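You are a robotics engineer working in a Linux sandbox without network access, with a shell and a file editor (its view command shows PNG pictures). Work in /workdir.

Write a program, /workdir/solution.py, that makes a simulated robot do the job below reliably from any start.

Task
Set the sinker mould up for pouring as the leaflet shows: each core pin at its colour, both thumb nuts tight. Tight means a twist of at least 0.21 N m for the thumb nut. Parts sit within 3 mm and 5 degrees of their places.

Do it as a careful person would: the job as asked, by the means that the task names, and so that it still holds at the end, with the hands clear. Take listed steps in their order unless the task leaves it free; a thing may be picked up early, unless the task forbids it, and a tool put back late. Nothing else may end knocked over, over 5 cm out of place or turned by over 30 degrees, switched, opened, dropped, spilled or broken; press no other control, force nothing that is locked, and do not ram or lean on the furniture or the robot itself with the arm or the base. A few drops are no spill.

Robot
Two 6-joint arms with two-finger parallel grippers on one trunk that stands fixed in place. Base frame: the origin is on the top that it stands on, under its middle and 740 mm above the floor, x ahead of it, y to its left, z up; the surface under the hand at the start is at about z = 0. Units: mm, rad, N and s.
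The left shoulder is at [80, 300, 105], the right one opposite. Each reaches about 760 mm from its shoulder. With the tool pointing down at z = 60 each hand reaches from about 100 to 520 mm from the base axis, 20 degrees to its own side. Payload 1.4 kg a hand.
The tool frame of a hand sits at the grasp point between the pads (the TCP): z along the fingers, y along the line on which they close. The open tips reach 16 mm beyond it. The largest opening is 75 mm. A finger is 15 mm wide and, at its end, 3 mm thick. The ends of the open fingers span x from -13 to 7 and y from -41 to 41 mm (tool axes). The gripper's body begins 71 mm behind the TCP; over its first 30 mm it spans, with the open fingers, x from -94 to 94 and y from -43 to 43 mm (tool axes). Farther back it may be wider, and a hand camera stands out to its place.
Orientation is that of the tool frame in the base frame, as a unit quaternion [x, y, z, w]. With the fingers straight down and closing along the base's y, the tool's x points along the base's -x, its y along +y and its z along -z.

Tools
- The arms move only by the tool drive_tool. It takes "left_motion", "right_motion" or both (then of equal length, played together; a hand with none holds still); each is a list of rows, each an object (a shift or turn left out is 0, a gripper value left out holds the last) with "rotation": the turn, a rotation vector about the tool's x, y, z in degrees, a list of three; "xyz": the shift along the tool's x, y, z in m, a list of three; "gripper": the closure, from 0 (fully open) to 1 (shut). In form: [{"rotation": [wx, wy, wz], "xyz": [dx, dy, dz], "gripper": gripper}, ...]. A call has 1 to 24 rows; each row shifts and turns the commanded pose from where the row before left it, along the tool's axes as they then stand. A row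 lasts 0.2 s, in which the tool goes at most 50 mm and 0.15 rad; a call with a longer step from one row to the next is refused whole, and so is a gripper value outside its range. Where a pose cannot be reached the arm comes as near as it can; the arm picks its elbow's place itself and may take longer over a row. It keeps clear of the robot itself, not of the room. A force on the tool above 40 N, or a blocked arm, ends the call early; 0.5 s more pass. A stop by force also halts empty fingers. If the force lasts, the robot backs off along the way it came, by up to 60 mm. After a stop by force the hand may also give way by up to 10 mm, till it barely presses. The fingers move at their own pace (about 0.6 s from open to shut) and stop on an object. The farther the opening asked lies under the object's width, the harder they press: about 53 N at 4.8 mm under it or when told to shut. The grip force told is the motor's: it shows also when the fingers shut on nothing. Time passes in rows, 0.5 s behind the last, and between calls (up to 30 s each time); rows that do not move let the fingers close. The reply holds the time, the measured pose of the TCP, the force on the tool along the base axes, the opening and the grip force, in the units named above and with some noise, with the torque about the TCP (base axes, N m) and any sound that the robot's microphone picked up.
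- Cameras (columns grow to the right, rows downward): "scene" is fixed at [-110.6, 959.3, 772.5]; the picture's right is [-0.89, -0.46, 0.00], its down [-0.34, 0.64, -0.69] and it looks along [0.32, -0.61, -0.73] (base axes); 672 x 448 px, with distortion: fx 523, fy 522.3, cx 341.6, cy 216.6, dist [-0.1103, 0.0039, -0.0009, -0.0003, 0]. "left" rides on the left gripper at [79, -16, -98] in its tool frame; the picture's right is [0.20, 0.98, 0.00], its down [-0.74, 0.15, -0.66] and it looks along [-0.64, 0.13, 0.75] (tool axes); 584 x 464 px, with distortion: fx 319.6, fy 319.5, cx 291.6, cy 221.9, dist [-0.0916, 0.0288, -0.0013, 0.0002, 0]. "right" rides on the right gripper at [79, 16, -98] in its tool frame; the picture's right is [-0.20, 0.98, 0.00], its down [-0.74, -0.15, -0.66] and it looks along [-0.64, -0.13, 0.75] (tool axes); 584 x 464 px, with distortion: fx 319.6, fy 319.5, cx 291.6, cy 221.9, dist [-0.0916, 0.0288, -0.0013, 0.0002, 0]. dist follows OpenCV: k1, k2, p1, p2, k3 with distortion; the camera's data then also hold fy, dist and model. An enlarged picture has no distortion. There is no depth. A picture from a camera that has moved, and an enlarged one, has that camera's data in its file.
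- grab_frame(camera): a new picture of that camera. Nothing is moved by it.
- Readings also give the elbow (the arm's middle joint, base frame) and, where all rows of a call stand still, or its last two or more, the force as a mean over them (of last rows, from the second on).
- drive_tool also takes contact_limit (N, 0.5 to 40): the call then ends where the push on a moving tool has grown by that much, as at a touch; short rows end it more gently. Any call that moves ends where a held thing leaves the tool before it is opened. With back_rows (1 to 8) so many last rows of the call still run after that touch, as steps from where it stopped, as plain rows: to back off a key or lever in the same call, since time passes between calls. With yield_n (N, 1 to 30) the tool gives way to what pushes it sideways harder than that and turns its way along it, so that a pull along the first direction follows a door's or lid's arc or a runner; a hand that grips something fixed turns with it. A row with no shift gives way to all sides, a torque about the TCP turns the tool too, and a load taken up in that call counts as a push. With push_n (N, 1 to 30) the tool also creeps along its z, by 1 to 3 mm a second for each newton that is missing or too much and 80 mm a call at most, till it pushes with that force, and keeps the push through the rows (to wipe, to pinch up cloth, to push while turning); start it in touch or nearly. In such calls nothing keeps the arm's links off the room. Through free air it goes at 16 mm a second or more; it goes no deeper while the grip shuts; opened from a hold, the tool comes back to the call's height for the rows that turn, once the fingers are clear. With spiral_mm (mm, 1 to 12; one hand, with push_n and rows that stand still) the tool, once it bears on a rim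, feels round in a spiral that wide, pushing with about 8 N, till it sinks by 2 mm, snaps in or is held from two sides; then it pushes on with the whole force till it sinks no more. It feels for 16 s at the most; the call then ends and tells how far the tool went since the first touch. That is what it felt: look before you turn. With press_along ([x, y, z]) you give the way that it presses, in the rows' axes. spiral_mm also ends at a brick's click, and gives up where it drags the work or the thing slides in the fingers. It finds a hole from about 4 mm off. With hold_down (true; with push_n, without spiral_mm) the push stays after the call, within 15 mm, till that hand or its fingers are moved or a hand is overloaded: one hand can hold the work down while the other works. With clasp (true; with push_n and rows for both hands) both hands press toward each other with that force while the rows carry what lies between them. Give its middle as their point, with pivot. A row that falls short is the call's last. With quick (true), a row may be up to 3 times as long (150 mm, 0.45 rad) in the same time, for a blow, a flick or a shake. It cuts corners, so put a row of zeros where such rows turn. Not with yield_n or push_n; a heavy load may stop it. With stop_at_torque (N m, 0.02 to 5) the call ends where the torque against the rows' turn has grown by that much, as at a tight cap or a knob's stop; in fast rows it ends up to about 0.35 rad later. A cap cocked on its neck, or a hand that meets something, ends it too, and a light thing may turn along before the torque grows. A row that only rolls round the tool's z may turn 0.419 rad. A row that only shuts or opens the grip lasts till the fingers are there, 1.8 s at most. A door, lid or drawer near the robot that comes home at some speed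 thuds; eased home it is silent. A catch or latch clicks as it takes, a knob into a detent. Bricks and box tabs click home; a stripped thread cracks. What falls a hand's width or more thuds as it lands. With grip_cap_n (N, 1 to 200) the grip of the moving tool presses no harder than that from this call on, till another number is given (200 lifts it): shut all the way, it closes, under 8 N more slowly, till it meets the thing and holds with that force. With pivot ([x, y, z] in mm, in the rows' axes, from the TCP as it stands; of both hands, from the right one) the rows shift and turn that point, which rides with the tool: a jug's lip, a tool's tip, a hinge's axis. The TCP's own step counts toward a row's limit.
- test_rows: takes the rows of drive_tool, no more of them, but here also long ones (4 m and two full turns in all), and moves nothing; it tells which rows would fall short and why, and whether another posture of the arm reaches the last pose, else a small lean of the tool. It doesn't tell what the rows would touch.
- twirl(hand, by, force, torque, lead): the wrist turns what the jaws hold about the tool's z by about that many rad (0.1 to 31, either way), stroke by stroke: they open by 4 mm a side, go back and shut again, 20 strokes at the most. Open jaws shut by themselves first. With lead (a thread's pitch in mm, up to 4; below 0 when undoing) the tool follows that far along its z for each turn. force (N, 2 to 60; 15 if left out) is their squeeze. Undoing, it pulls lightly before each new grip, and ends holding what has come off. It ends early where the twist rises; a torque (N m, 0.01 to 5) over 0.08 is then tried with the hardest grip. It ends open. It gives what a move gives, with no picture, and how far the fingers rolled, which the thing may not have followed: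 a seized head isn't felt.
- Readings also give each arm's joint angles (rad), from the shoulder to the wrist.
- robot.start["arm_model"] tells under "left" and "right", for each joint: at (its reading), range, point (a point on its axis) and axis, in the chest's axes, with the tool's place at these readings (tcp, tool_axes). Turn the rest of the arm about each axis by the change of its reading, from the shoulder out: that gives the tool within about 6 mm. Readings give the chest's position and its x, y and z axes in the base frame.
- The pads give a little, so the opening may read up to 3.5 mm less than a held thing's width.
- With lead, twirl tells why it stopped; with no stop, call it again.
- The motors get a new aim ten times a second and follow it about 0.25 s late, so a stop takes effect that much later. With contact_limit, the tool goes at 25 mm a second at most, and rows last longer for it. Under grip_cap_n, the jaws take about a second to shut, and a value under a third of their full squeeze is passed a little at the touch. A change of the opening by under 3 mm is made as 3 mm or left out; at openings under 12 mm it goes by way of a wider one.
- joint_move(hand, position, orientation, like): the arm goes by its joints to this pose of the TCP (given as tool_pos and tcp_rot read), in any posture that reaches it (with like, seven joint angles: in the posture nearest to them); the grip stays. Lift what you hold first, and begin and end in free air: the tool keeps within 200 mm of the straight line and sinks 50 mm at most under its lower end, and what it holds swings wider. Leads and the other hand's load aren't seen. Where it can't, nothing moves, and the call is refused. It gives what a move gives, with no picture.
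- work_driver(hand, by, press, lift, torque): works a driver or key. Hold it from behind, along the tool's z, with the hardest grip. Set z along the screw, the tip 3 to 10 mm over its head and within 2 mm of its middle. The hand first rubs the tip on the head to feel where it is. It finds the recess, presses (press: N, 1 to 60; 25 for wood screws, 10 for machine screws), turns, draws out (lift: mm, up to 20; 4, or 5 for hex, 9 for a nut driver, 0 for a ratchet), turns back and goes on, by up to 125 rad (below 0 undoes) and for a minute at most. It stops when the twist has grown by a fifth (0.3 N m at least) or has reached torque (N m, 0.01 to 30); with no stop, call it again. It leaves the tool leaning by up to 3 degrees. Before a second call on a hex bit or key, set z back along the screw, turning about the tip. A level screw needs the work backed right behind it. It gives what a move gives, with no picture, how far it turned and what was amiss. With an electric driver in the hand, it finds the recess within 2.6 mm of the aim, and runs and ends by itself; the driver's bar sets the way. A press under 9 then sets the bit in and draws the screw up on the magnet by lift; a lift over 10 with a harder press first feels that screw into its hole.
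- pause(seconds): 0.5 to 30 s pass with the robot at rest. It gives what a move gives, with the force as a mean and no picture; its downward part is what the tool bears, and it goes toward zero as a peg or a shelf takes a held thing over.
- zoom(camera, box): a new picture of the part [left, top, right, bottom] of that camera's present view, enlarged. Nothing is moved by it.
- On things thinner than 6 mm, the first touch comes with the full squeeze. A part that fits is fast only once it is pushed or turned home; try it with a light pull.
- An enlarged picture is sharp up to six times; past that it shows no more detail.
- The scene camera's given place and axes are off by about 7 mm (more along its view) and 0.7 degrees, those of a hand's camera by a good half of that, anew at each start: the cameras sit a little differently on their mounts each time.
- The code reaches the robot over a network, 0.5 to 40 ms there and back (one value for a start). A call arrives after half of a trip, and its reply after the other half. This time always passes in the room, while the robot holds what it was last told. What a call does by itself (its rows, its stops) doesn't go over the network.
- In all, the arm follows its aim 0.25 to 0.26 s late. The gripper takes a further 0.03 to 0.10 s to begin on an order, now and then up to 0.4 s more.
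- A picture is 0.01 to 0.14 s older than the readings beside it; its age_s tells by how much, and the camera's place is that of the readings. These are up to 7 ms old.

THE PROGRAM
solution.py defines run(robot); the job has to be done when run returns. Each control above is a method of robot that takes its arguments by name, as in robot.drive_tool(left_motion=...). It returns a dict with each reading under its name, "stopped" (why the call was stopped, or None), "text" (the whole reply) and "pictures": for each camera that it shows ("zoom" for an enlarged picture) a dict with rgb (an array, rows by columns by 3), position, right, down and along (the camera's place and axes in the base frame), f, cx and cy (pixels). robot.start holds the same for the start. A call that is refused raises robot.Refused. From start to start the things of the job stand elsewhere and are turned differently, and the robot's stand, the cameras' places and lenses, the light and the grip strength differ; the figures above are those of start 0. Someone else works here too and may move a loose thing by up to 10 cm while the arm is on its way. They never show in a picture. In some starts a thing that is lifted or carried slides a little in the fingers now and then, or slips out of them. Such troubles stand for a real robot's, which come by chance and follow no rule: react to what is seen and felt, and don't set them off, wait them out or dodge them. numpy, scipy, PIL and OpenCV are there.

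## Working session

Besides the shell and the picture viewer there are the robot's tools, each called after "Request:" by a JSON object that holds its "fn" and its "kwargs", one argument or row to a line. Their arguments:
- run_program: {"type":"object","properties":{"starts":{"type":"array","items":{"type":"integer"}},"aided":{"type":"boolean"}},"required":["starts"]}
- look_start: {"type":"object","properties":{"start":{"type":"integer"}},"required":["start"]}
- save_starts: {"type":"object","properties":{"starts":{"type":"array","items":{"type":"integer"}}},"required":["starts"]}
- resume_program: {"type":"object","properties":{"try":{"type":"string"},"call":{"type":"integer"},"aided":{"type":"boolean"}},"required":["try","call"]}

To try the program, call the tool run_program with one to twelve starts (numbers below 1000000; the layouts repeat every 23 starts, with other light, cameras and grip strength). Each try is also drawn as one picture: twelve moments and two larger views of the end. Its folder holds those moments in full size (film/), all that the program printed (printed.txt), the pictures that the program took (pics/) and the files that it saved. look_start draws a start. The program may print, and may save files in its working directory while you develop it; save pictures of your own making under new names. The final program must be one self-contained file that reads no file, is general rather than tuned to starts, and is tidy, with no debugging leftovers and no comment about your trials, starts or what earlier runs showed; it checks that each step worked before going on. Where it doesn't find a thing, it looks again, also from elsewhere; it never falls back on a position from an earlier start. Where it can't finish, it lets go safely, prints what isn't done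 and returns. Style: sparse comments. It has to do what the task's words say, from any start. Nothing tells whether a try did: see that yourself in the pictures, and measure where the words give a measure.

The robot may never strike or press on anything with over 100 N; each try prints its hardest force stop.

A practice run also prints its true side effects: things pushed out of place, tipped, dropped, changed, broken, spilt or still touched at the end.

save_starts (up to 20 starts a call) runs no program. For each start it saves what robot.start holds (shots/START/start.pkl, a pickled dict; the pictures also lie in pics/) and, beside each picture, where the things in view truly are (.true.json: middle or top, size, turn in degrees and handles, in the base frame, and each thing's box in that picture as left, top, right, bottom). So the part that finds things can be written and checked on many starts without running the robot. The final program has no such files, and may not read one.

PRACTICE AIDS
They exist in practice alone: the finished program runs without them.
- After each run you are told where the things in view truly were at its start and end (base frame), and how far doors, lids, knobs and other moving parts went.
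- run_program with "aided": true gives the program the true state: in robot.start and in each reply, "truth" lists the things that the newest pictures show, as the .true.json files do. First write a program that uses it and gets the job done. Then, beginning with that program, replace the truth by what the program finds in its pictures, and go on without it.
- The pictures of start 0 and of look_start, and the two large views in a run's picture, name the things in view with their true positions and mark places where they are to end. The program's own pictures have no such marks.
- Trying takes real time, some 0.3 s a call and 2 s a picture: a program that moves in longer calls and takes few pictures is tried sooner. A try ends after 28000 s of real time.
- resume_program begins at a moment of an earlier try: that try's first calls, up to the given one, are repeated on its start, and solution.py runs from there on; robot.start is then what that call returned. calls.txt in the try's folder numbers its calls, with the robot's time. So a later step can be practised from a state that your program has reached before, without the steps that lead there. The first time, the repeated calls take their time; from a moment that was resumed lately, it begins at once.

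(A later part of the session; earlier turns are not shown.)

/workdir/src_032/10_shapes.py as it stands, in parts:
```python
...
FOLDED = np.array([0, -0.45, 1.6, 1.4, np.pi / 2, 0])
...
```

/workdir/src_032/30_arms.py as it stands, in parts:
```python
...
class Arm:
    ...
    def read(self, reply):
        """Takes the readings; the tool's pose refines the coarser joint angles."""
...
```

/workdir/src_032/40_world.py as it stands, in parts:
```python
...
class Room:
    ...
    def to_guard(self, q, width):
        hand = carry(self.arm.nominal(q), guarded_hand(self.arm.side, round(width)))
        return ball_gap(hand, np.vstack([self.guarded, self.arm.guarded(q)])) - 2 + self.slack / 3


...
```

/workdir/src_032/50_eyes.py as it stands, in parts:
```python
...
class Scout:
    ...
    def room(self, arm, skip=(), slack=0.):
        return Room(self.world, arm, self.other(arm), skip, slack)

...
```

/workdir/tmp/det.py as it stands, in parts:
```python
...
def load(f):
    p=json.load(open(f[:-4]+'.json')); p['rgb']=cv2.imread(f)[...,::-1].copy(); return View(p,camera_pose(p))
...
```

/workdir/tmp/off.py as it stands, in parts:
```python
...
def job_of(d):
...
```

```bash
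cd /workdir && grep -h "barred" runs/032_start*/log.txt | sed -E 's/^\[[^]]*\] barred\? (left|right) hand would fall short: //; s/; short by.*//' | sort | uniq -c | sort -rn | head -12; grep -h " plan " runs/032_start112/log.txt runs/032_start135/log.txt runs/032_start114/log.txt | grep -E "slack (1|12) " | cut -c1-200; cat src/00_geom.py
```

```text
     37 row 2, 3, 4, 5, 6, 7, 8 (row 2: the arm would meet the robot's body
     35 row 1, 2, 3, 4, 5, 6, 7, 8 (row 1: joint 6 at its end (1 is at the shoulder)
     19 row 1, 2, 3, 4, 5, 6, 7, 8 (row 1: the arm would meet the robot's body
     14 row 1, 2 (row 1: the arm would meet the robot's body
     10 row 2, 3, 4, 5, 6, 7, 8 (row 2: the arm would meet the other arm
     10 row 1 (row 1: the arm would meet the robot's body
      5 row 1, 2, 3, 4, 5, 6, 7, 8 (row 1: joint 4, 6 at its end (1 is at the shoulder)
      3 row 1, 2 (row 1: the arm would meet the other arm
      2 row 5, 6, 7, 8 (row 5: the arm would meet the robot's body
      2 row 3 (row 3: the arm would meet the other arm
      2 row 2, 5, 6, 7, 8 (row 2: the arm would meet the other arm
      2 row 1, 2 (row 1: joint 4 at its end (1 is at the shoulder)
[468 585s] plan spacer[ 85.7 177.3   5. ] z[-0.01  0.    1.  ] s0.90 [-72.  -6.  47.] left 4.71 slack 1 grasp [  2. -10.  18.   0.] z [-0.08  0.15 -0.99] q [ 1.22 -0.13  2.42  1.04  1.53  0.19] stop N
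[523 654s] plan spacer[ 84.3 179.1   5. ] z[0.   0.01 1.  ] s0.84 [-72.  -6.  47.] left 5.14 slack 1 grasp [  2. -10.  18.   0.] z [-0.09  0.14 -0.99] q [ 1.22 -0.12  2.43  1.03  1.52  0.19] stop None
[285 323s] plan red[213.4 223.6   6.6] z[ 0.99 -0.12  0.01] s0.79 [-33. -45.  26.] left 12.66 slack 1 grasp [68. 90. 18.  1.] z [ 0.01 -0.   -1.  ] q [0.36 0.1  2.14 0.86 1.6  0.2 ] stop None
"""Sets the sinker mould up: dowels, core pins, top half, spacers, thumb nuts.

Lengths are in mm, angles in rad; poses are 4 x 4 matrices in the base frame.
"""
from contextlib import contextmanager, suppress
from copy import copy
from dataclasses import dataclass, replace
from functools import cache, partial
from itertools import islice, permutations, product

import cv2
import numpy as np
from scipy import ndimage
from scipy.spatial.transform import Rotation


class Trouble(Exception):
    """A step did not work, and may be tried again."""


class Impasse(Exception):
    """The job cannot go on."""


# ---------------------------------------------------------------- geometry

def rot(v):
    return cv2.Rodrigues(np.array(v, float))[0]


def rotvec(R):
    return Rotation.from_matrix(R).as_rotvec()


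def rx(a):
    return rot((a, 0, 0))


def ry(a):
    return rot((0, a, 0))


def rz(a):
    return rot((0, 0, a))


def pose(R=None, p=(0, 0, 0)):
    T = np.eye(4)
    if R is not None:
        T[:3, :3] = R
    T[:3, 3] = p
    return T


def shift(x, y, z):
    return pose(None, (x, y, z))


def inv(T):
    return pose(T[:3, :3].T, -T[:3, :3].T @ T[:3, 3])


def apply(T, points):
    return np.asarray(points, float) @ T[:3, :3].T + T[:3, 3]


def nudge(d):
    return pose(rot(d[3:]), d[:3])


def moved(T, d):
    """T shifted and turned about its own origin, along the base axes."""
    return pose(rot(d[3:]) @ T[:3, :3], T[:3, 3] + d[:3])


def between(A, B):
    """The d for which moved(A, d) is B."""
    return np.r_[B[:3, 3] - A[:3, 3], rotvec(B[:3, :3] @ A[:3, :3].T)]


def norm(v):
    return np.linalg.norm(v, axis=-1)


def unit(v):
    return v / np.maximum(norm(v), 1e-9)[..., None]


def angle(a, b):
    return float(np.arccos(np.clip(unit(a) @ unit(b), -1, 1)))


def heading(v):
    return float(np.arctan2(v[1], v[0]))


def lying(axis, centre):
    """A pose with z along the axis and y level."""
    z = unit(np.array(axis, float))
    y = unit(np.cross(UP, z))
    return pose(np.column_stack([np.cross(y, z), y, z]), centre)


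UP = np.array([0., 0., 1.])
DOWN = np.diag([-1., 1., -1.])
SIDES = {'left': 1, 'right': -1}
JOINT_LOW = np.array([-2.583, -1.535, 0.035, -1.535, 0.035, -2.059])
JOINT_HIGH = np.array([3.019, 2.059, 3.054, 1.535, 3.106, 2.059])
UPPER_ARM, FOREARM, WRIST, HAND = 264., (-60., 0., 245.), 74.1, (44., 0., 166.2)
OPEN = 75.
TIP = 15.5


def links(side, q):
    """The frames of the six links and the tool, from the foot of the arm."""
    steps = [pose(rz(-side * q[0]), (0, 0, 105)), pose(ry(q[1]), (20, 0, 0)),
             pose(ry(q[2]), (0, 0, UPPER_ARM)), pose(ry(q[3]), FOREARM),
             pose(rx(side * (np.pi / 2 - q[4])), (0, 0, WRIST)), pose(rz(-side * q[5])),
             shift(*HAND)]
    for i in range(1, 7):
        steps[i] = steps[i - 1] @ steps[i]
    return steps


def solve_joints(side, T):
    """Joint angles, elbow up, for a tool pose seen from the foot of the arm; or None."""
    wrist = T[:3, 3] - T[:3, :3] @ HAND - (0, 0, 105)
    swing = heading(wrist)
    R = rz(-swing) @ T[:3, :3]
    lean = -np.arcsin(np.clip(R[1, 2], -1, 1))
    pitch = np.arctan2(R[0, 2], R[2, 2]) % (2 * np.pi)
    roll = heading((rx(-lean) @ ry(-pitch) @ R)[:, 0])
    out = norm(wrist[:2]) - 20 - WRIST * np.sin(pitch)
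    up = wrist[2] - WRIST * np.cos(pitch)
    a, b = UPPER_ARM, norm(FOREARM)
    cos_bend = (out * out + up * up - a * a - b * b) / (2 * a * b)
    if abs(cos_bend) > 0.97:
        return None
    bend = np.arccos(cos_bend)
    shoulder = np.arctan2(out, up) - np.arctan2(b * np.sin(bend), a + b * cos_bend)
    elbow = bend - np.arctan2(FOREARM[0], FOREARM[2])
    return np.array([-side * swing, shoulder, elbow, pitch - shoulder - elbow,
                     np.pi / 2 - side * lean, -side * roll])
```

```bash
cd /workdir && cat src/10_shapes.py
```

```text
# ---------------------------------------------------------------- shapes
# A shape gives, for an eye in its own frame, rows of (point, direction) on the edges it shows.
# The mould's frame: on the table under the block, x from 10 g to 30 g, y away from the marks.

HOLES = [(-54., 13.), (54., 13.)]
STUDS = [(-72., -6.), (72., -6.)]
GROOVES = [-33., 0., 33.]
PARTING, STUD_TOP = 26., 69.
COLOURS = ('red', 'yellow', 'blue')


def line(a, b, n):
    a, b = np.array(a, float), np.array(b, float)
    along = (np.arange(n)[:, None] + 1) / (n + 1)
    return np.hstack([a + along * (b - a), np.tile(unit(b - a), (n, 1))])


def ring(r, z, n, at=(0, 0)):
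    a = np.arange(n) * 2 * np.pi / n
    c, s = np.cos(a), np.sin(a)
    return np.column_stack([at[0] + r * c, at[1] + r * s, z + 0 * a, -s, c, 0 * a])


def frame(x0, x1, y0, y1, z, gap):
    corners = np.array([(x0, y0, z), (x1, y0, z), (x1, y1, z), (x0, y1, z), (x0, y0, z)])
    return np.vstack([line(a, b, max(2, int(norm(b - a) / gap)))
                      for a, b in zip(corners, corners[1:])])


def faces_eye(E, eye):
    return (eye[0] - E[:, 0]) * E[:, 4] > (eye[1] - E[:, 1]) * E[:, 3]


def flanks(r, z0, z1, n, eye, at=(0, 0)):
    to_eye = eye[:2] - at
    half = np.arccos(min(1., r / max(norm(to_eye), 1e-6)))
    spots = [at + r * np.array([np.cos(a), np.sin(a)])
             for a in (heading(to_eye) - half, heading(to_eye) + half)]
    return np.vstack([line((*p, z0), (*p, z1), n) for p in spots])


def slab(outline, z_low, eye):
    """The silhouette of an upright prism, from the outline of its top."""
    E = outline.copy()
    E[faces_eye(E, eye), 2] = z_low
    return E


def behind(points, eye, low, high):
    """Which points a box hides from the eye."""
    ray = eye - points + 1e-9
    a, b = (low - points) / ray, (high - points) / ray
    return np.maximum(a, b).min(1) > np.maximum(0, np.minimum(a, b).max(1))


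def not_behind(E, eye, boxes):
    for low, high in boxes:
        E = E[~behind(E[:, :3], eye, np.add(low, 0.4), np.add(high, -0.4))]
    return E


def turned(profile, rims, bores=(), n=36):
    """The shape of a round part, from its (radius, z) profile and the corners that show."""
    r, z = np.array(profile, float).T
    rings = [ring(r[i], z[i], n if r[i] > 3 else 10) for i in rims] + list(map(ring, bores, z[[0, -1]], (n, n)))
    walls = [i for i in range(len(r) - 1) if r[i] == r[i + 1]]
    steps = np.array([0.4, 1, 2, 4, 7, 11, 16])[:, None, None]

    def shape(eye):
        E = np.vstack(rings + [flanks(r[i], z[i], z[i + 1], int((z[i + 1] - z[i]) ** 0.75), eye)
                               for i in walls])
        way = E[:, :3] + steps * unit(eye - E[:, :3])
        inside = norm(way[..., :2]) < np.interp(way[..., 2], z, r, 0, 0) - 0.03
        return E[~inside.any(0)]
    return shape


PLATE = frame(-99.8, 99.8, -74.8, 34.9, 7.1, 5)
MARKS = np.vstack([frame(x - 9.05, x + 9.05, -73.45, -65.35, 8.35, 2.6) for x in GROOVES])
BOLTS = np.vstack([ring(5.25, 12.8, 10, (x, -60)) for x in (-88, 88)])
RAIL = frame(-49.8, 49.8, -55.9, -40.3, 18.7, 7)
BLOCK = np.vstack([frame(-86, 86, -27.05, 27.05, PARTING, 4)]
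                  + [ring(5.15, PARTING, 16, at) for at in HOLES])
TOP_RIM = frame(-86, 86, -27, 27, 8, 4)
TOP_HOLES = np.vstack([ring(5.5, 8, 20, at) for at in HOLES] + [ring(4.8, 8, 20, at) for at in STUDS])
TOP_FACE = np.vstack([TOP_RIM, TOP_HOLES] + [ring(7., 8, 14, (x, 0)) for x in GROOVES])
PIN_BOARD = frame(-109.7, 109.7, -56.7, 56.7, 7.5, 6)
RACKS = np.vstack([frame(60, 96, -44, 44, 20, 5)] + [ring(5.5, 20, 30, (78, y)) for y in (-22, 22)]
                  + [frame(-22.5, -12.5, y - 12.5, y + 12.5, 13, 4) for y in (-44, 0, 44)])
PEG_BOARD = frame(-112.2, 112.2, -39.7, 39.7, 9.5, 5)


def stud_edges(at, z_low, eye):
    crown = ring(3.9, STUD_TOP - 1, 20, at)
    return np.vstack([flanks(3.9, z_low, STUD_TOP - 2, 10, eye, at), crown[~faces_eye(crown, eye)]])


def open_mould(eye):
    E = [slab(PLATE, 1.1, eye), MARKS, BOLTS, RAIL, BLOCK] + [stud_edges(s, 28, eye) for s in STUDS]
    return not_behind(np.vstack(E), eye, [((-86, -27, 8), (86, 27, 26)),
                                          ((-49, -55, 8), (49, -41, 18.5))])


def shut_mould(eye):
    E = [slab(PLATE, 1.1, eye), MARKS, BOLTS, TOP_FACE + (0, 0, 34, 0, 0, 0)]
    E += [stud_edges(s, 44, eye) for s in STUDS]
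    return not_behind(np.vstack(E), eye, [((-86, -27, 8), (86, 27, 42))]
                      + [((x - 7, -63, 19), (x + 7, -27, 33)) for x in GROOVES])


dowel_head = turned([(5, 0), (5, 12.7), (3.8, 14)], (1, 2))


def pin_board(eye):
    return np.vstack([slab(PIN_BOARD, 0.5, eye), RACKS])


def pegs(eye):
    """The stem and the antenna of the float kit beside the mould."""
    return np.vstack([flanks(2.5, 45, 160, 18, eye, (-82, 0)), flanks(5, 12, 55, 8, eye, (78, 0))])


def peg_board(eye):
    return np.vstack([slab(PEG_BOARD, 0.5, eye), pegs(eye), ring(22.7, 58, 24, (-2, 0))])


def solid(x0, x1, y0, y1, z0, z1, corner=0.):
    """An upright box with rounded corners: centre, half sizes, corner radius."""
    low, high = np.array([x0, y0, z0], float), np.array([x1, y1, z1], float)
    return np.r_[(low + high) / 2, (high - low) / 2, corner]


def post(r, z0, z1, at=(0, 0)):
    return solid(at[0] - r, at[0] + r, at[1] - r, at[1] + r, z0, z1, r)


@dataclass(frozen=True)
class Grasp:
    width: float
    pinch: tuple         # the point of the tool at which the part is pinched
    along: float = 0.    # where that is on the part's z
    tilt: float = 0.
    turn: float = 0.
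    play: float = 18.    # how much wider than the part the fingers come
    toll: float = 0.
    aside: bool = False  # whether it only serves to put the part down better

    @property
    def hold(self):
        """The part's pose in the tool frame."""
        return pose(DOWN @ ry(self.tilt) @ rz(self.turn), self.pinch) @ shift(0, 0, -self.along)

    @property
    def opening(self):
        return min(self.width + self.play, OPEN)


@dataclass
class Kind:
    shape: object
    solids: list
    count: int = 1
    outline: np.ndarray = None  # edges of its top face
    skin: np.ndarray = None     # points that show its colour
    tint: str = None
    tell: object = None         # the shape of what tells it from its likes
    plain: float = 0.45         # the least score of a sighting that counts
    sure: float = 0.6           # the least score of one that ends the search
    rest: float = 0.            # height of its origin over what it rests on
    grasp: Grasp = None
    weight: float = 0.
    catches: tuple = ()         # the heights over its place at which it may catch


KINDS = {
    'mould': Kind(open_mould,
                  [solid(-100, 100, -75, 35, 0, 8), solid(-86, 86, -27, 27, 0, PARTING),
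                   solid(-50, 50, -56, -40, 0, 19.5)] + [post(4, 0, STUD_TOP, at) for at in STUDS]
                  + [post(6, 0, 13, (x, -60)) for x in (-88, 88)],
                  outline=np.vstack([PLATE, MARKS]), skin=RAIL[:, :3], tint='grey'),
    'pin board': Kind(pin_board,
                      [solid(-110, 110, -57, 57, 0, 8), solid(60, 96, -44, 44, 0, 20)]
                      + [solid(-23, -12, y - 13, y + 13, 0, 13) for y in (-44, 0, 44)],
                      outline=PIN_BOARD, skin=frame(-90, 90, -40, 40, 8, 15)[:, :3], tint='dark wood',
                      tell=lambda eye: RACKS, plain=0.6),
    'peg board': Kind(peg_board,
                      [solid(-113, 113, -40, 40, 0, 10), solid(-100, -64, -18, 18, 0, 34),
                       post(12, 0, 165, (-82, 0)), post(26, 0, 60, (-2, 0)), post(10, 0, 68, (78, 0))],
                      outline=PEG_BOARD, skin=frame(-100, 100, -30, 30, 10, 15)[:, :3], tint='dark wood',
                      tell=pegs, plain=0.72),
    'stand': Kind(None, [post(51, 0, 45)]),
    'foot': Kind(None, [solid(-36, 36, -100, 100, 0, 4), post(36, 0, 140)]),
    'top': Kind(lambda eye: TOP_FACE, [solid(-86, 86, -27, 27, -8, 8)], outline=TOP_FACE,
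                skin=frame(-80, 80, -22, 22, 8, 15)[:, :3], tint='grey', tell=lambda eye: TOP_HOLES,
                plain=0.55, rest=8, grasp=Grasp(54, (0, 0, TIP + 1)), weight=3.8, catches=(43, 26, 15)),
    'dowel': Kind(turned([(3.8, -14), (5, -12.7), (5, 12.7), (3.8, 14)], (0, 1, 2, 3), n=24),
                  [post(5, -14, 14)], 2, ring(4.6, 13.5, 24), ring(2, 14, 6)[:, :3], 'grey',
                  rest=14, grasp=Grasp(10, (0, 0, TIP - 5), 9), catches=(13,)),
    'spacer': Kind(turned([(9.35, -5), (9.95, -4.3), (9.95, 4.3), (9.35, 5)], (1, 2), (4.46, 4.46)),
                   [post(10, -5, 5)], 2, np.vstack([ring(9.8, 5, 36), ring(4.46, 5, 20)]),
                   ring(7, 5, 12)[:, :3], 'grey', lambda eye: ring(4.46, 5 * np.sign(eye[2]), 24),
                   sure=0.72, rest=5, grasp=Grasp(20, (0, 0, TIP - 2.5)), catches=(27, 10)),
    'nut': Kind(turned([(9, -7.5), (9.01, -1.71), (15.15, -1.7), (15.15, 6.4), (14, 7.5)],
                       (0, 1, 2, 3), (5.2, 4.3)),
                [post(15.5, -7.5, 7.5)], 2, np.vstack([ring(15, 7.5, 40), ring(4.3, 7.5, 24)]),
                ring(9, 7.5, 12)[:, :3], 'yellow', lambda eye: ring(4.3, 7.5, 24) if eye[2] > 0 else ring(9, -7.5, 24),
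                rest=7.5, grasp=Grasp(30.5, (0, 0, TIP - 6), 2.5), catches=(17,)),
}
KINDS.update({colour: Kind(
    turned([(5, -17), (7, -15), (7, 15), (5, 17), (shaft, 17.01), (shaft, 76)], (0, 1, 2, 3, 5), n=30),
    [post(6.5, -17, 17), post(1.8, 17, 77)], skin=np.vstack([ring(5, z, 8) for z in (-12, -4, 4, 12)])[:, :3],
    tint=colour, tell=partial(flanks, shaft, 22, 75, 25),
    rest=6.5, grasp=Grasp(13, (0, 0, TIP - 4), tilt=np.pi / 2), catches=(2,))
    for colour, shaft in zip(COLOURS, (1.05, 1.4, 1.7))})
LYING_DOWEL = replace(KINDS['dowel'], outline=frame(-13.5, 13.5, -4.5, 4.5, 0, 1), rest=5)
BOARDS = ('peg board', 'pin board')
ROUND = ('dowel', 'spacer', 'nut')
PARTS = ('dowel', *COLOURS, 'top', 'spacer', 'nut')


@dataclass(eq=False)
class Thing:
    name: str
    T: np.ndarray
    score: float = 0.
    cov: np.ndarray = None
    placed: bool = False

    @property
    def kind(self):
        return KINDS[self.name]

    @property
    def at(self):
        return self.T[:3, 3]

    @property
    def upright(self):
        return abs(self.T[2, 2]) > 0.8

    @property
    def underside(self):
        return self.at[2] - (self.kind.rest if self.upright else self.kind.grasp.width / 2 + 15 * abs(self.T[2, 2]))

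    @property
    def plain(self):
        return self.score > self.kind.plain + 0.08 * (self.name in ROUND and not self.upright)

    @property
    def sure(self):
        return self.score > self.kind.sure

    @property
    def span(self):
        return apply(self.T, np.vstack([hull(box) for box in self.kind.solids]))


def hull(box):
    """Points that span a solid."""
    if box[6]:
        return np.vstack([ring(box[6], box[2] + z, 12, box[:2])[:, :3] for z in (-box[5], box[5])])
    return box[:3] + box[3:6] * list(product((-1, 1), repeat=3))


def beside(points, box):
    """How far points lie outside a solid, seen from above."""
    return (abs(points - box[:3]) - box[3:6])[..., :2].max(-1)


def beads(a, b, n, r):
    return np.column_stack([np.linspace(a, b, n), np.full(n, r)])


def rods(*parts):
    return np.vstack([beads(a, b, int(norm(np.subtract(b, a)) / 22) + 2, r) for a, b, r in parts])


def carry(T, balls):
    return np.column_stack([apply(T, balls[:, :3]), balls[:, 3]])


def balls_of(kind):
    """Balls (centre, radius) that roughly fill a kind of thing."""
    balls = []
    for box in kind.solids:
        r = box[3:6].min()
        ticks = [np.linspace(r - half, half - r, 2 * int(np.ceil((half - r) / 12)) + 1) for half in box[3:6]]
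        balls += [(*box[:3] + p, r) for p in product(*ticks) if not box[6] or norm(p[:2]) < box[6] - r + 0.1]
    return np.array(balls)


# A finger, from its tip back: z, the x of its slanted edge, thickness.
FINGER = np.array([(TIP, -4, 3), (-14, -30, 7), (-35, -50, 14), (-47, -70, 19), (-55, -95, 22),
                   (-75, -95, 22)])


def finger_slice(z, side, width, n=2):
    back, thick = (np.interp(-z, -FINGER[:, 0], FINGER[:, i]) for i in (1, 2))
    return [(x, side * (width / 2 + y), z) for x in np.linspace(back, 7, n) for y in (0, thick)]


def hand_bodies(width, own_view):
    """Convex bodies that make up the hand, in the tool frame."""
    bodies = [finger_slice(a, side, width) + finger_slice(b, side, width)
              for a, b in zip(FINGER[:, 0], FINGER[1:, 0]) for side in (-1, 1)]
    bodies.append(hull(solid(-96, 10, -48, 48, -103, -71)))
    return bodies if own_view else bodies + [hull(solid(-80, 110, -40, 40, -190, -90))]


def fingertips(width):
    return [solid(-20, 7, *sorted(side * np.array([0.5, 5]) + side * width / 2), -30, TIP) for side in (-1, 1)]


@cache
def hand_balls(width):
    balls = [(*p, r) for back, n, r in ((0, 4, 0), (4, 3, 0), (9, 3, 0), (15, 4, 1), (23, 5, 2),
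                                        (33, 6, 3), (45, 6, 4), (58, 6, 5), (68, 7, 6), (83, 4, 6))
             for side in (-1, 1) for p in finger_slice(TIP - back, side, width, n)]
    balls += [(x, y, -85, 16) for x in (-80, -44, -5) for y in (-32, 0, 32)]
    balls += [(-44, 0, z, 36) for z in (-115, -145, -175)] + [(x, 0, -124, 16) for x in (10, 35, 60)]
    return np.array(balls + [(88, y, -111, 18) for y in (-18, 18)], float)


ROUGH_HAND = np.array([(0, 0, -15, 35), (-45, 0, -75, 62), (-44, 0, -150, 42), (30, 0, -115, 35),
                       (85, 0, -111, 36)], float)
LINK_BALLS = {1: beads((0, 0, 0), (0, 0, UPPER_ARM), 8, 44),
              2: np.vstack([(0, 0, 0, 48), (-40, 0, 20, 48), beads((-60, 0, 40), FOREARM, 7, 38)]),
              3: np.array([(-25, 0, 30, 36), (-58, 0, WRIST, 40)], float)}
POLE = np.vstack([(0, 0, 50, 45), beads((-5, 0, 85), (-140, 0, 510), 16, 26)])
FOLDED = np.array([0, -0.45, 1.6, 1.4, np.pi / 2, 0])


def arm_balls(frames):
    return np.vstack([carry(frames[link], balls) for link, balls in LINK_BALLS.items()])


# The controller keeps the hand off the pole and off each arm's foot, shoulder and upper arm.
GUARDED = [rods(((0, 0, 24), (-57, 0, 91), 50), ((5, 0, 75), (-88, 0, 294), 22)),
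           rods(((0, -68, 29), (0, 68, 29), 42)), rods(((6, -8, -14), (13, 2, -8), 49)),
           rods(((5, 0, 18), (-20, 0, 198), 38))]


@cache
def guarded_hand(side, width):
    camera = rods(((88, -29, -110), (97, -16, -117), 11), ((2, -4, -127), (84, -14, -102), 13))
    body = rods(((-28, 6, -104), (-86, 0, -186), 42), ((-22, -24, -87), (-26, 24, -62), 25),
                ((-84, -25, -77), (-89, 31, -83), 20))
    finger = rods(((3, 2, 5), (3, 25, -66), 11), ((-19, -6, -20), (-77, 13, -68), 25)) + (0, width / 2, 0, 0)
    return np.vstack([camera * (1, side, 1, 1), body, finger, finger * (1, -1, 1, 1)])
```

```bash
cd /workdir && cat src/20_vision.py
```

```text
# ---------------------------------------------------------------- pictures

OPPONENT = np.array([[.58, 1.1, .6], [.58, -1.1, .6], [.58, 0, -1.2]], np.float32)


def camera_pose(picture):
    axes = np.column_stack([picture['right'], picture['down'], picture['along']])
    return pose(Rotation.from_matrix(axes).as_matrix(), picture['position'])


def sample(image, uv):
    uv = np.clip(uv, -9999, 9999).astype(np.float32)
    if uv.ndim == 2:
        return sample(image, uv[None])[0]
    return cv2.remap(image, uv, None, cv2.INTER_LINEAR, borderMode=cv2.BORDER_REPLICATE)


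def shades(rgb):
    """Log redness, blueness and brightness."""
    r, g, b = np.moveaxis(np.log(np.asarray(rgb, np.float32) + 8), -1, 0)
    return np.stack([r - g, b - (r + g) / 2, (r + g + b) / 3], -1)


def has_tint(shade, tint):
    """Tests shades that are taken relative to the table's wood."""
    red, blue, bright = np.moveaxis(shade, -1, 0)
    return {'red': (red > 0.42) & (blue > -0.38),
            'yellow': (blue < -0.25) & (red > -0.22) & (red < 0.3),
            'blue': (blue > 0.72) & (red < -0.3),
            'grey': (blue > 0.13) & (red < 0.02),
            'brown': (blue < 0.13) & (blue > -0.25) & (red > -0.12) & (red < 0.35),
            'dark wood': (abs(blue) < 0.2) & (red > 0.02) & (red < 0.35) & (bright < -0.08),
            'wood': (abs(blue) < 0.13) & (abs(red) < 0.1)}[tint]


def edge_field(image, mask, blur):
    """Edge directions as doubled angles, of length near 1 on clear edges."""
    image = cv2.GaussianBlur(image, (0, 0), blur)
    gx, gy = cv2.Sobel(image, -1, 1, 0, scale=0.125), cv2.Sobel(image, -1, 0, 1, scale=0.125)
    xx, yy, xy = (np.einsum('ijk,ijk->ij', a, b) for a, b in ((gx, gx), (gy, gy), (gx, gy)))
    floor = 9 * np.median((xx + yy)[mask]) + 1 / blur ** 2 if mask.any() else 1.
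    return (np.dstack([xx - yy, 2 * xy]) * (mask / (xx + yy + floor))[..., None]).astype(np.float32)


def doubled(n):
    return np.column_stack([n[:, 0] ** 2 - n[:, 1] ** 2, 2 * n[:, 0] * n[:, 1]])


class View:
    """A picture, with the pose of its camera and a mask of what the robot leaves open."""

    def __init__(self, picture, T, camera='scene', q=None):
        self.rgb, self.T, self.camera, self.q = picture['rgb'], T, camera, q
        self.size = np.array(self.rgb.shape[1::-1])
        self.f = np.array([picture['f'], picture.get('fy', picture['f'])])
        self.centre = np.array([picture['cx'], picture['cy']])
        self.dist = np.array(picture.get('dist', np.zeros(5)), float)
        self.wood = np.zeros(3)
        self.open = np.ones(self.rgb.shape[:2], np.uint8)
        self.screens = []
        self.image = cv2.GaussianBlur(self.rgb.astype(np.float32), (0, 0), 0.7) @ OPPONENT
        self.grain = float(np.median(norm(self.image[::3, 2:] - self.image[::3, :-2]))) / 2

    @property
    def eye(self):
        return self.T[:3, 3]

    def project(self, points):
        P = (np.asarray(points, float) - self.eye) @ self.T[:3, :3]
        depth = np.maximum(P[..., 2], 1.)
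        x, y = P[..., 0] / depth, P[..., 1] / depth
        k1, k2, p1, p2, k3 = self.dist
        r = np.minimum(x * x + y * y, 2.)
        gain = 1 + r * (k1 + r * (k2 + r * k3)) + np.clip(2 * (p1 * y + p2 * x), -0.01, 0.01)
        return np.stack([x * gain + p2 * r, y * gain + p1 * r], -1) * self.f + self.centre

    def ray(self, uv):
        K = np.array([[self.f[0], 0, self.centre[0]], [0, self.f[1], self.centre[1]], [0, 0, 1]])
        flat = cv2.undistortPoints(np.array(uv, float).reshape(1, 1, 2), K, self.dist)
        return self.T[:3, :3] @ unit(np.append(flat, 1))

    def at_height(self, uv, z):
        ray = self.ray(uv)
        return self.eye + ray * (z - self.eye[2]) / min(ray[2], -0.02)

    def scale(self, points):
        """Pixels to the mm at these points."""
        return self.f[0] / np.maximum((points - self.eye) @ self.T[:3, 2], 1.)

    def shows(self, uv, border=3):
        shown = np.all((uv > border) & (uv < self.size - 1 - border), -1)
        u, v = uv[shown].astype(int).T
        shown[shown] = self.open[v, u] > 0
        return shown

    def steep(self, points, least=0.42):
        return unit(self.eye - points)[..., 2] > least

    def sees(self, points):
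        return self.shows(self.project(points), 12) & self.steep(points)

    def copy(self):
        twin = copy(self)
        twin.open = self.open.copy()
        return twin

    def paint(self, mask, points, margin, value):
        """Fills in the convex body that these points span."""
        points = points[(points - self.eye) @ self.T[:3, 2] > 10]
        if len(points) > 1:
            outline = cv2.convexHull(np.clip(self.project(points), -2e4, 2e4).astype(np.int32))
            cv2.fillConvexPoly(mask, outline, value)
            rim = int(2 * margin * np.median(self.scale(points)))
            cv2.polylines(mask, [outline], True, value, int(np.clip(rim, 1, 600)))

    def hide(self, points, margin):
        self.paint(self.open, points, margin, 0)

    def screen(self, T, box):
        """Notes a solid that may hide edges; a round one is turned to face the eye."""
        T = T @ shift(*box[:3])
        if box[6]:
            T = T @ pose(rz(heading(apply(inv(T), self.eye))))
        self.screens = [*self.screens, (inv(T), box[3:6] + 1)]

    def shade_map(self):
        return shades(cv2.GaussianBlur(self.rgb, (0, 0), 1.2)) - self.wood.astype(np.float32)

    def shade(self, points):
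        uv = self.project(points)
        shown = self.shows(uv)
        return shades(np.median(sample(self.rgb, uv[shown] if shown.any() else uv), 0)) - self.wood

    def blobs(self, tint, z, smallest, largest):
        """Centre and long axis, at height z, of each patch of that tint and area."""
        mask = has_tint(self.shade_map(), tint)
        n, labels, stats, centres = cv2.connectedComponentsWithStats(mask * self.open)
        for i in range(1, n):
            if stats[i, 4] < 12:
                continue
            centre = self.at_height(centres[i], z)
            if smallest < stats[i, 4] / self.scale(centre) ** 2 < largest:
                spread = np.cov(np.nonzero(labels == i)[::-1])
                yield centre, self.at_height(centres[i] + np.linalg.eigh(spread)[1][:, 1], z) - centre

    def trace(self, shape, T):
        """Points on the edges of a shape, with their pixels and the normals there."""
        E = shape(apply(inv(T), self.eye))
        points = apply(T, E[:, :3])
        uv = self.project(points)
        along = unit(self.project(apply(T, E[:, :3] + 0.1 * E[:, 3:])) - uv)
        for into, half in self.screens:
            uv[behind(apply(into, points), apply(into, self.eye), -half, half)] = -9999
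        return E[:, :3], uv, along[:, ::-1] * (1, -1)

    def edges_near(self, uv, normal, reach):
        """Offsets and strengths (0 to 1) of the edges that cross each normal."""
        steps = np.arange(-np.ceil(reach) - 2, np.ceil(reach) + 2.1, 0.5)
        spots = uv[:, None] + steps[:, None] * normal[:, None]
        along = (normal[:, ::-1] * (1, -1))[:, None]
        profile = sum(sample(self.image, spots + k * along) for k in (-1.6, 0, 1.6)) / 3
        slope = norm(profile[:, 4:] - profile[:, :-4]) / 2
        a, b, c = slope[:, :-2], slope[:, 1:-1], slope[:, 2:]
        peak = (b >= a) & (b > c)
        offset = steps[3:-3] + peak * 0.25 * (a - c) / np.minimum(a - 2 * b + c, -1e-6)
        return offset, peak * b * b / (b * b + (1.6 * self.grain + 0.6) ** 2)


def fit(view, shape, T, expected, doubt, reach):
    """Draws a shape onto the picture's edges. Gives its pose, a score and its covariance."""
    prior = np.linalg.inv(doubt)
    scale = view.scale(T[:3, 3])
    sharp = max(0.6, 0.13 * scale)
    for span in np.geomspace(max(reach, 3 * sharp), 3 * sharp, 3):
        points, uv, normal = view.trace(shape, T)
        shown = view.shows(uv)
        if shown.sum() < 12:
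            return expected, 0., doubt
        points, uv, normal = points[shown], uv[shown], normal[shown]
        offsets, strengths = view.edges_near(uv, normal, span)
        P = apply(T, points)
        slide = np.column_stack([((view.project(P + d) - uv) * normal).sum(1) * 100
                                 for d in np.eye(3) * 0.01])
        J = np.hstack([slide, np.cross(P - T[:3, 3], slide)])
        rows, start, step = np.arange(len(uv)), T, np.zeros(6)
        for width in np.geomspace(span / 1.5, span / 3, 3):
            gaps = offsets - (J @ step)[:, None]
            weights = strengths * np.exp(-0.5 * (gaps / width) ** 2)
            best = weights.argmax(1)
            weighted = J.T * weights[rows, best] / sharp ** 2
            cov = np.linalg.inv(weighted @ J + prior)
            step += cov @ (weighted @ gaps[rows, best] - prior @ between(expected, T))
            T = moved(start, step)
    return T, weights[rows, best].sum() / max(len(rows), 0.4 * len(shown)), cov


def clarity(view, shape, T):
    """How well the picture's edges bear out what it shows of a shape."""
    _, uv, normal = view.trace(shape, T)
    shown = view.shows(uv)
    if shown.sum() < 6:
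        return 0.3
    sharp = max(0.9, 0.25 * view.scale(T[:3, 3]))
    offsets, strengths = view.edges_near(uv[shown], normal[shown], 2 * sharp)
    return (strengths * np.exp(-0.5 * (offsets / sharp) ** 2)).max(1).mean()


def spread(level, height, tilt, turn):
    return np.diag(np.square([level, level, height, tilt, tilt, turn]))


def locate(view, name, T, doubt, reach, turns=(0.,), shape=None):
    """Finds a thing within reach of the pose T."""
    shape, tell = (shape, None) if shape else (KINDS[name].shape, KINDS[name].tell)
    scale = view.scale(T[:3, 3])
    step = max(1., reach * scale / 22, 0.3 * scale)
    field = edge_field(view.image, view.open > 0, max(1., 0.6 * step))
    ticks = np.arange(0, reach * scale + step, step)
    shifts = np.array(list(product(np.r_[-ticks[:0:-1], ticks], repeat=2)), np.float32)
    middle = view.project(T[:3, 3])
    guesses = []
    for turn in turns:
        guess = moved(T, (0, 0, 0, 0, 0, turn))
        _, uv, normal = view.trace(shape, guess)
        spots = np.clip(uv, -9999, 9999).astype(np.float32)[:, None] + shifts
        match = np.einsum('ijk,ik->j', cv2.remap(field, spots, None, cv2.INTER_NEAREST),
                          doubled(normal))
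        for _ in range(3):
            i = match.argmax()
            swing = rot(np.cross(view.ray(middle), view.ray(middle + shifts[i])))
            guesses.append((match[i], pose(swing, view.eye - swing @ view.eye) @ guess))
            match[norm(shifts - shifts[i]) < 2.5 * step] = -np.inf
    guesses.sort(key=lambda g: -g[0])
    fits = [Thing(name, *fit(view, shape, g, T, doubt, 3 * step)) for _, g in guesses[:5]]
    for thing in fits if tell else ():
        thing.score = np.sqrt(thing.score * clarity(view, tell, thing.T))
    return max(fits, key=lambda thing: thing.score)


def outlines(view, kind, area, cell, turns, least):
    """Poses at which the top face of a kind of thing matches the picture, best first."""
    z = kind.rest + kind.outline[:, 2].mean()
    shown = area[view.shows(view.project(area + z * UP), 0)]
    if len(shown) < 4:
        return []
    low, high = shown.min(0) - 30, shown.max(0) + 30
    x, y = np.meshgrid(np.arange(low[0], high[0], cell), np.arange(low[1], high[1], cell))
    uv = view.project(np.dstack([x, y, z + 0 * x]))
    smooth = cv2.GaussianBlur(view.image, (0, 0), max(0.3, 0.4 * cell * np.median(view.scale(shown))))
    field = edge_field(sample(smooth, uv), view.shows(uv), 1.)
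    half = int(norm(kind.outline[:, :2]).max() / cell) + 2
    scores = []
    for turn in turns:
        u, v, _ = np.round(kind.outline[:, :3] @ rz(turn).T / cell + half).astype(int).T
        kernel = np.zeros((2 * half + 1, 2 * half + 1, 2), np.float32)
        np.add.at(kernel, (v, u), -doubled(kind.outline[:, 3:] @ rz(turn).T) / len(u))
        scores.append(sum(cv2.filter2D(field[..., i], -1, kernel[..., i],
                                       borderType=cv2.BORDER_CONSTANT) for i in (0, 1)))
    best, which = np.max(scores, 0), np.argmax(scores, 0)
    peaks = np.argwhere((best > least) & (best == ndimage.maximum_filter(best, 9)))
    return [pose(rz(turns[which[i, j]]), (x[i, j], y[i, j], kind.rest))
            for i, j in sorted(peaks, key=lambda p: -best[p[0], p[1]])[:150]]


def looks_right(view, name, T):
    kind = KINDS[name]
    r, _, half = kind.solids[0][3:6]
    skin = line((-r, 0, 2 - half), (-r, 0, half - 2), 6) if name in ROUND and abs(T[2, 2]) < 0.5 else kind.skin
    return bool(has_tint(view.shade(apply(T, skin[:, :3])), kind.tint))


def on_table(view, name, T):
    """Whether wood shows round a thing, unlike round the drawings on a leaflet."""
    reach = KINDS[name].solids[0][3:6].max() + 15
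    uv = view.project(ring(reach, 0, 40, T[:2, 3])[:, :3])
    wood = has_tint(shades(sample(view.rgb, uv)) - view.wood, 'brown')[view.shows(uv)]
    return wood.sum() > 0.3 * len(wood)


def find_large(view, name, area):
    """The best match for a board, the mould or its top half; or None."""
    whole = 2 * np.pi if name == 'mould' else np.pi
    guesses = [T for T in outlines(view, KINDS[name], area, 3., np.arange(0, whole, 0.05), 0.15)
               if looks_right(view, name, T) and on_table(view, name, T)][:7]
    if name != 'mould':
        guesses += [T @ pose(rz(np.pi)) for T in guesses]
    found = [locate(view, name, T, spread(20, 3, 0.015, 0.1), 8, (-0.03, 0, 0.03)) for T in guesses]
    # In doubt, a board is taken to face the worker's side of the table.
    return max(found, key=lambda thing: thing.score + 0.1 * thing.T[0, 0] * (name in BOARDS), default=None)


def find_leaning_top(view, area):
    """The best match for a top half that has fallen on something; or None."""
    guesses = [T for z in (18, 30, 45)
               for T in outlines(view, replace(KINDS['top'], rest=z), area, 3., np.arange(0, np.pi, 0.05), 0.1)[:5]]
    slants = [pose(ry(pitch) @ rx(roll) @ rz(turn)) for turn in (0, np.pi)
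              for pitch, roll in ((0, 0), (-0.17, 0), (0.17, 0), (-0.35, 0), (0.35, 0), (0, -0.35), (0, 0.35))]
    found = [locate(view, 'top', T @ slant, spread(20, 15, 0.15, 0.1), 25, np.arange(-0.1, 0.11, 0.04))
             for T in guesses if looks_right(view, 'top', T) for slant in slants]
    found = [top for top in found if top.score > 0.7 and unit(view.eye - top.at) @ top.T[:3, 2] > 0.35]
    return max(found, key=lambda thing: thing.score, default=None)


def pitched(view, pin, levels):
    """A pin at the slope that fits best, its handle as high as it is or on a level near that."""
    axis, uv = unit(pin.T[:3, 2] * (1, 1, 0)), view.project(pin.at)
    levels = {round(z) for z in (pin.underside, *levels) if abs(z - pin.underside) < 11}
    poses = [lying(axis + slope * UP, view.at_height(uv, level + pin.kind.rest + 15 * abs(slope)))
             for level in levels for slope in np.arange(-0.2 * (level > 4), 0.33, 0.05)]
    return max((locate(view, pin.name, T, spread(5, 0.05, 0.01, 0.03), 4, (-0.02, 0, 0.02)) for T in poses),
               key=lambda thing: thing.score - 0.1 * abs(thing.T[2, 2]))


def find_lying_dowels(view, area):
    guesses = [lying(axis, centre - 3 * UP) for centre, axis in view.blobs('grey', 8, 50, 450)]
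    matches = (lying(T[:3, 0], T[:3, 3])
               for T in outlines(view, LYING_DOWEL, area, 1.2, np.arange(0, np.pi, 0.16), 0.28))
    guesses += islice((T for T in matches if looks_right(view, 'dowel', T)), 12)
    found = [locate(view, 'dowel', T, spread(10, 0.5, 0.01, 0.3), 6, np.arange(-0.6, 0.61, 0.12)) for T in guesses]
    return [thing for thing in found if view.shows(view.project(thing.span)).mean() > 0.8]


def find_on_rim(view, name):
    """Spacers or nuts that stand on their rims and show a face."""
    r = KINDS[name].grasp.width / 2
    found = [max((locate(view, name, lying(rz(turn)[:, 0], centre), spread(10, 0.5, 0.01, 1), 6,
                         np.arange(-0.75, 0.8, 0.15)) for turn in np.arange(4) * np.pi / 2),
                 key=lambda thing: thing.score)
             for centre, _ in view.blobs(KINDS[name].tint, r, r * r, 5 * r * r)]
    return [thing for thing in found if abs(unit(view.eye - thing.at) @ thing.T[:3, 2]) > 0.3
            and view.shows(view.project(thing.span)).mean() > 0.8]


def find_small(view, area):
    """Dowels, core pins, spacers and nuts."""
    found = find_lying_dowels(view, area)
    for name in ROUND:
        found += [locate(view, name, T, spread(10, 0.5, 0.01, 0.01), 2)
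                  for T in outlines(view, KINDS[name], area, 0.8, [0.], 0.35)[:12] if looks_right(view, name, T)]
    for colour in COLOURS:
        for centre, axis in view.blobs(colour, 6.5, 150, 900):
            found += [locate(view, colour, lying(way * unit(axis) + slope * UP, centre),
                             spread(10, 1, 0.04, 0.3), 5, np.arange(-0.4, 0.41, 0.04))
                      for way in (-1, 1) for slope in (0, 0.14)]
    return [thing for thing in found if looks_right(view, thing.name, thing.T)]
```

```bash
cd /workdir && grep "barred" runs/032_start*/log.txt | grep body | sed -E 's/^runs.032_start([0-9]+).log.txt:\[[^]]*\] barred\? (left|right) hand would fall short: /\1 \2 /; s/: the arm would meet the robot.s body; short by[^;]*;//' | cut -c1-75 | sort | uniq -c | sort -rn | head -20; grep -n "barred\| plan \|go left\|go right" runs/032_start118/log.txt | cut -c1-150 | awk '/barred/{n++; next} {if(n) print "   barred x" n "\n" $0; n=0}' | head -30
```

```text
     35 118 left row 2, 3, 4, 5, 6, 7, 8 (row 2 another posture of the arm reaches 
     12 114 left row 1, 2, 3, 4, 5, 6, 7, 8 (row 1 another posture of the arm reach
     10 114 left row 1, 2 (row 1 another posture of the arm reaches the last pose)
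      8 114 left row 1 (row 1 another posture of the arm reaches the last pose)
      7 118 left row 1, 2, 3, 4, 5, 6, 7, 8 (row 1 another posture of the arm reach
      4 118 left row 1, 2 (row 1 another posture of the arm reaches the last pose)
      2 118 left row 1 (row 1 another posture of the arm reaches the last pose)
      2 114 left row 2, 3, 4, 5, 6, 7, 8 (row 2 another posture of the arm reaches 
      1 114 right row 6, 7, 8 (row 6 no clear posture reaches the last pose from he
      1 114 right row 5, 6, 7, 8 (row 5 no clear posture reaches the last pose from
      1 114 left row 5, 6, 7, 8 (row 5 no clear posture reaches the last pose from 
   barred x3
91:[147 179s] plan dowel[552.4 278.   14. ] z[0.01 0.   1.  ] s0.85 [-54.  13.  27.] left 3.01 slack 1 grasp [  9. -10.  18.   0.] z [ 0.08  0.15 -0.9
   barred x16
122:[242 226s] go left [412.  96.  62.] [ 0.65  0.78  1.03  1.45  1.69 -0.9 ] err [ 1.7 -1.2 -0.1]
   barred x6
209:[463 448s] go left [141.  96.  51.] [ 0.96 -0.16  2.27  1.04  1.55  1.49] err [ 0.6  0.5 -0.3]
   barred x39
355:[818 742s] plan nut[ 403.3 -217.1    7.5] z[ 0. -0.  1.] s0.80 [-72.   -6.   59.5] right 9.67 slack 0 grasp [ 2.5  0.  18.   0. ] z [-0.  0. -1.] 
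```

```bash
cd /workdir; cat > tmp/t.py <<'EOF'
exec(open('/workdir/tmp/off.py').read())
import collections
j=job_of('/workdir/runs/031_start112')
for a in j.arms: a.q=np.r_[0,FOLDED[1:]]
rooms={a.name:j.room(a) for a in j.arms}
D=pickle.load(open('/workdir/runs/020_start8/probe.pkl','rb'))
c=collections.defaultdict(collections.Counter)
for n,q,t,_ in D:
    g=rooms[n].to_guard(q,28)
    k='ok' if 'every row' in t else ('lead-in ' if '(row 1:' in t else 'later ')+('noclear' if 'no clear' in t else 'another')
    c[int(np.clip(g//5*5,-10,25))][k]+=1
for g in sorted(c): print(g,dict(sorted(c[g].items())))
EOF
python tmp/t.py
```

```text
-10 {'later another': 21, 'later noclear': 1719, 'lead-in another': 28, 'lead-in noclear': 649, 'ok': 11}
-5 {'later another': 30, 'later noclear': 102, 'lead-in another': 49, 'lead-in noclear': 45, 'ok': 111}
0 {'later another': 9, 'later noclear': 11, 'lead-in another': 59, 'lead-in noclear': 15, 'ok': 182}
5 {'later another': 2, 'later noclear': 1, 'lead-in another': 73, 'lead-in noclear': 8, 'ok': 213}
10 {'later another': 2, 'lead-in another': 65, 'lead-in noclear': 5, 'ok': 189}
15 {'later another': 1, 'lead-in another': 53, 'ok': 203}
20 {'later another': 5, 'later noclear': 1, 'lead-in another': 68, 'lead-in noclear': 2, 'ok': 167}
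25 {'later another': 10, 'lead-in another': 313, 'lead-in noclear': 1, 'ok': 1190}
```

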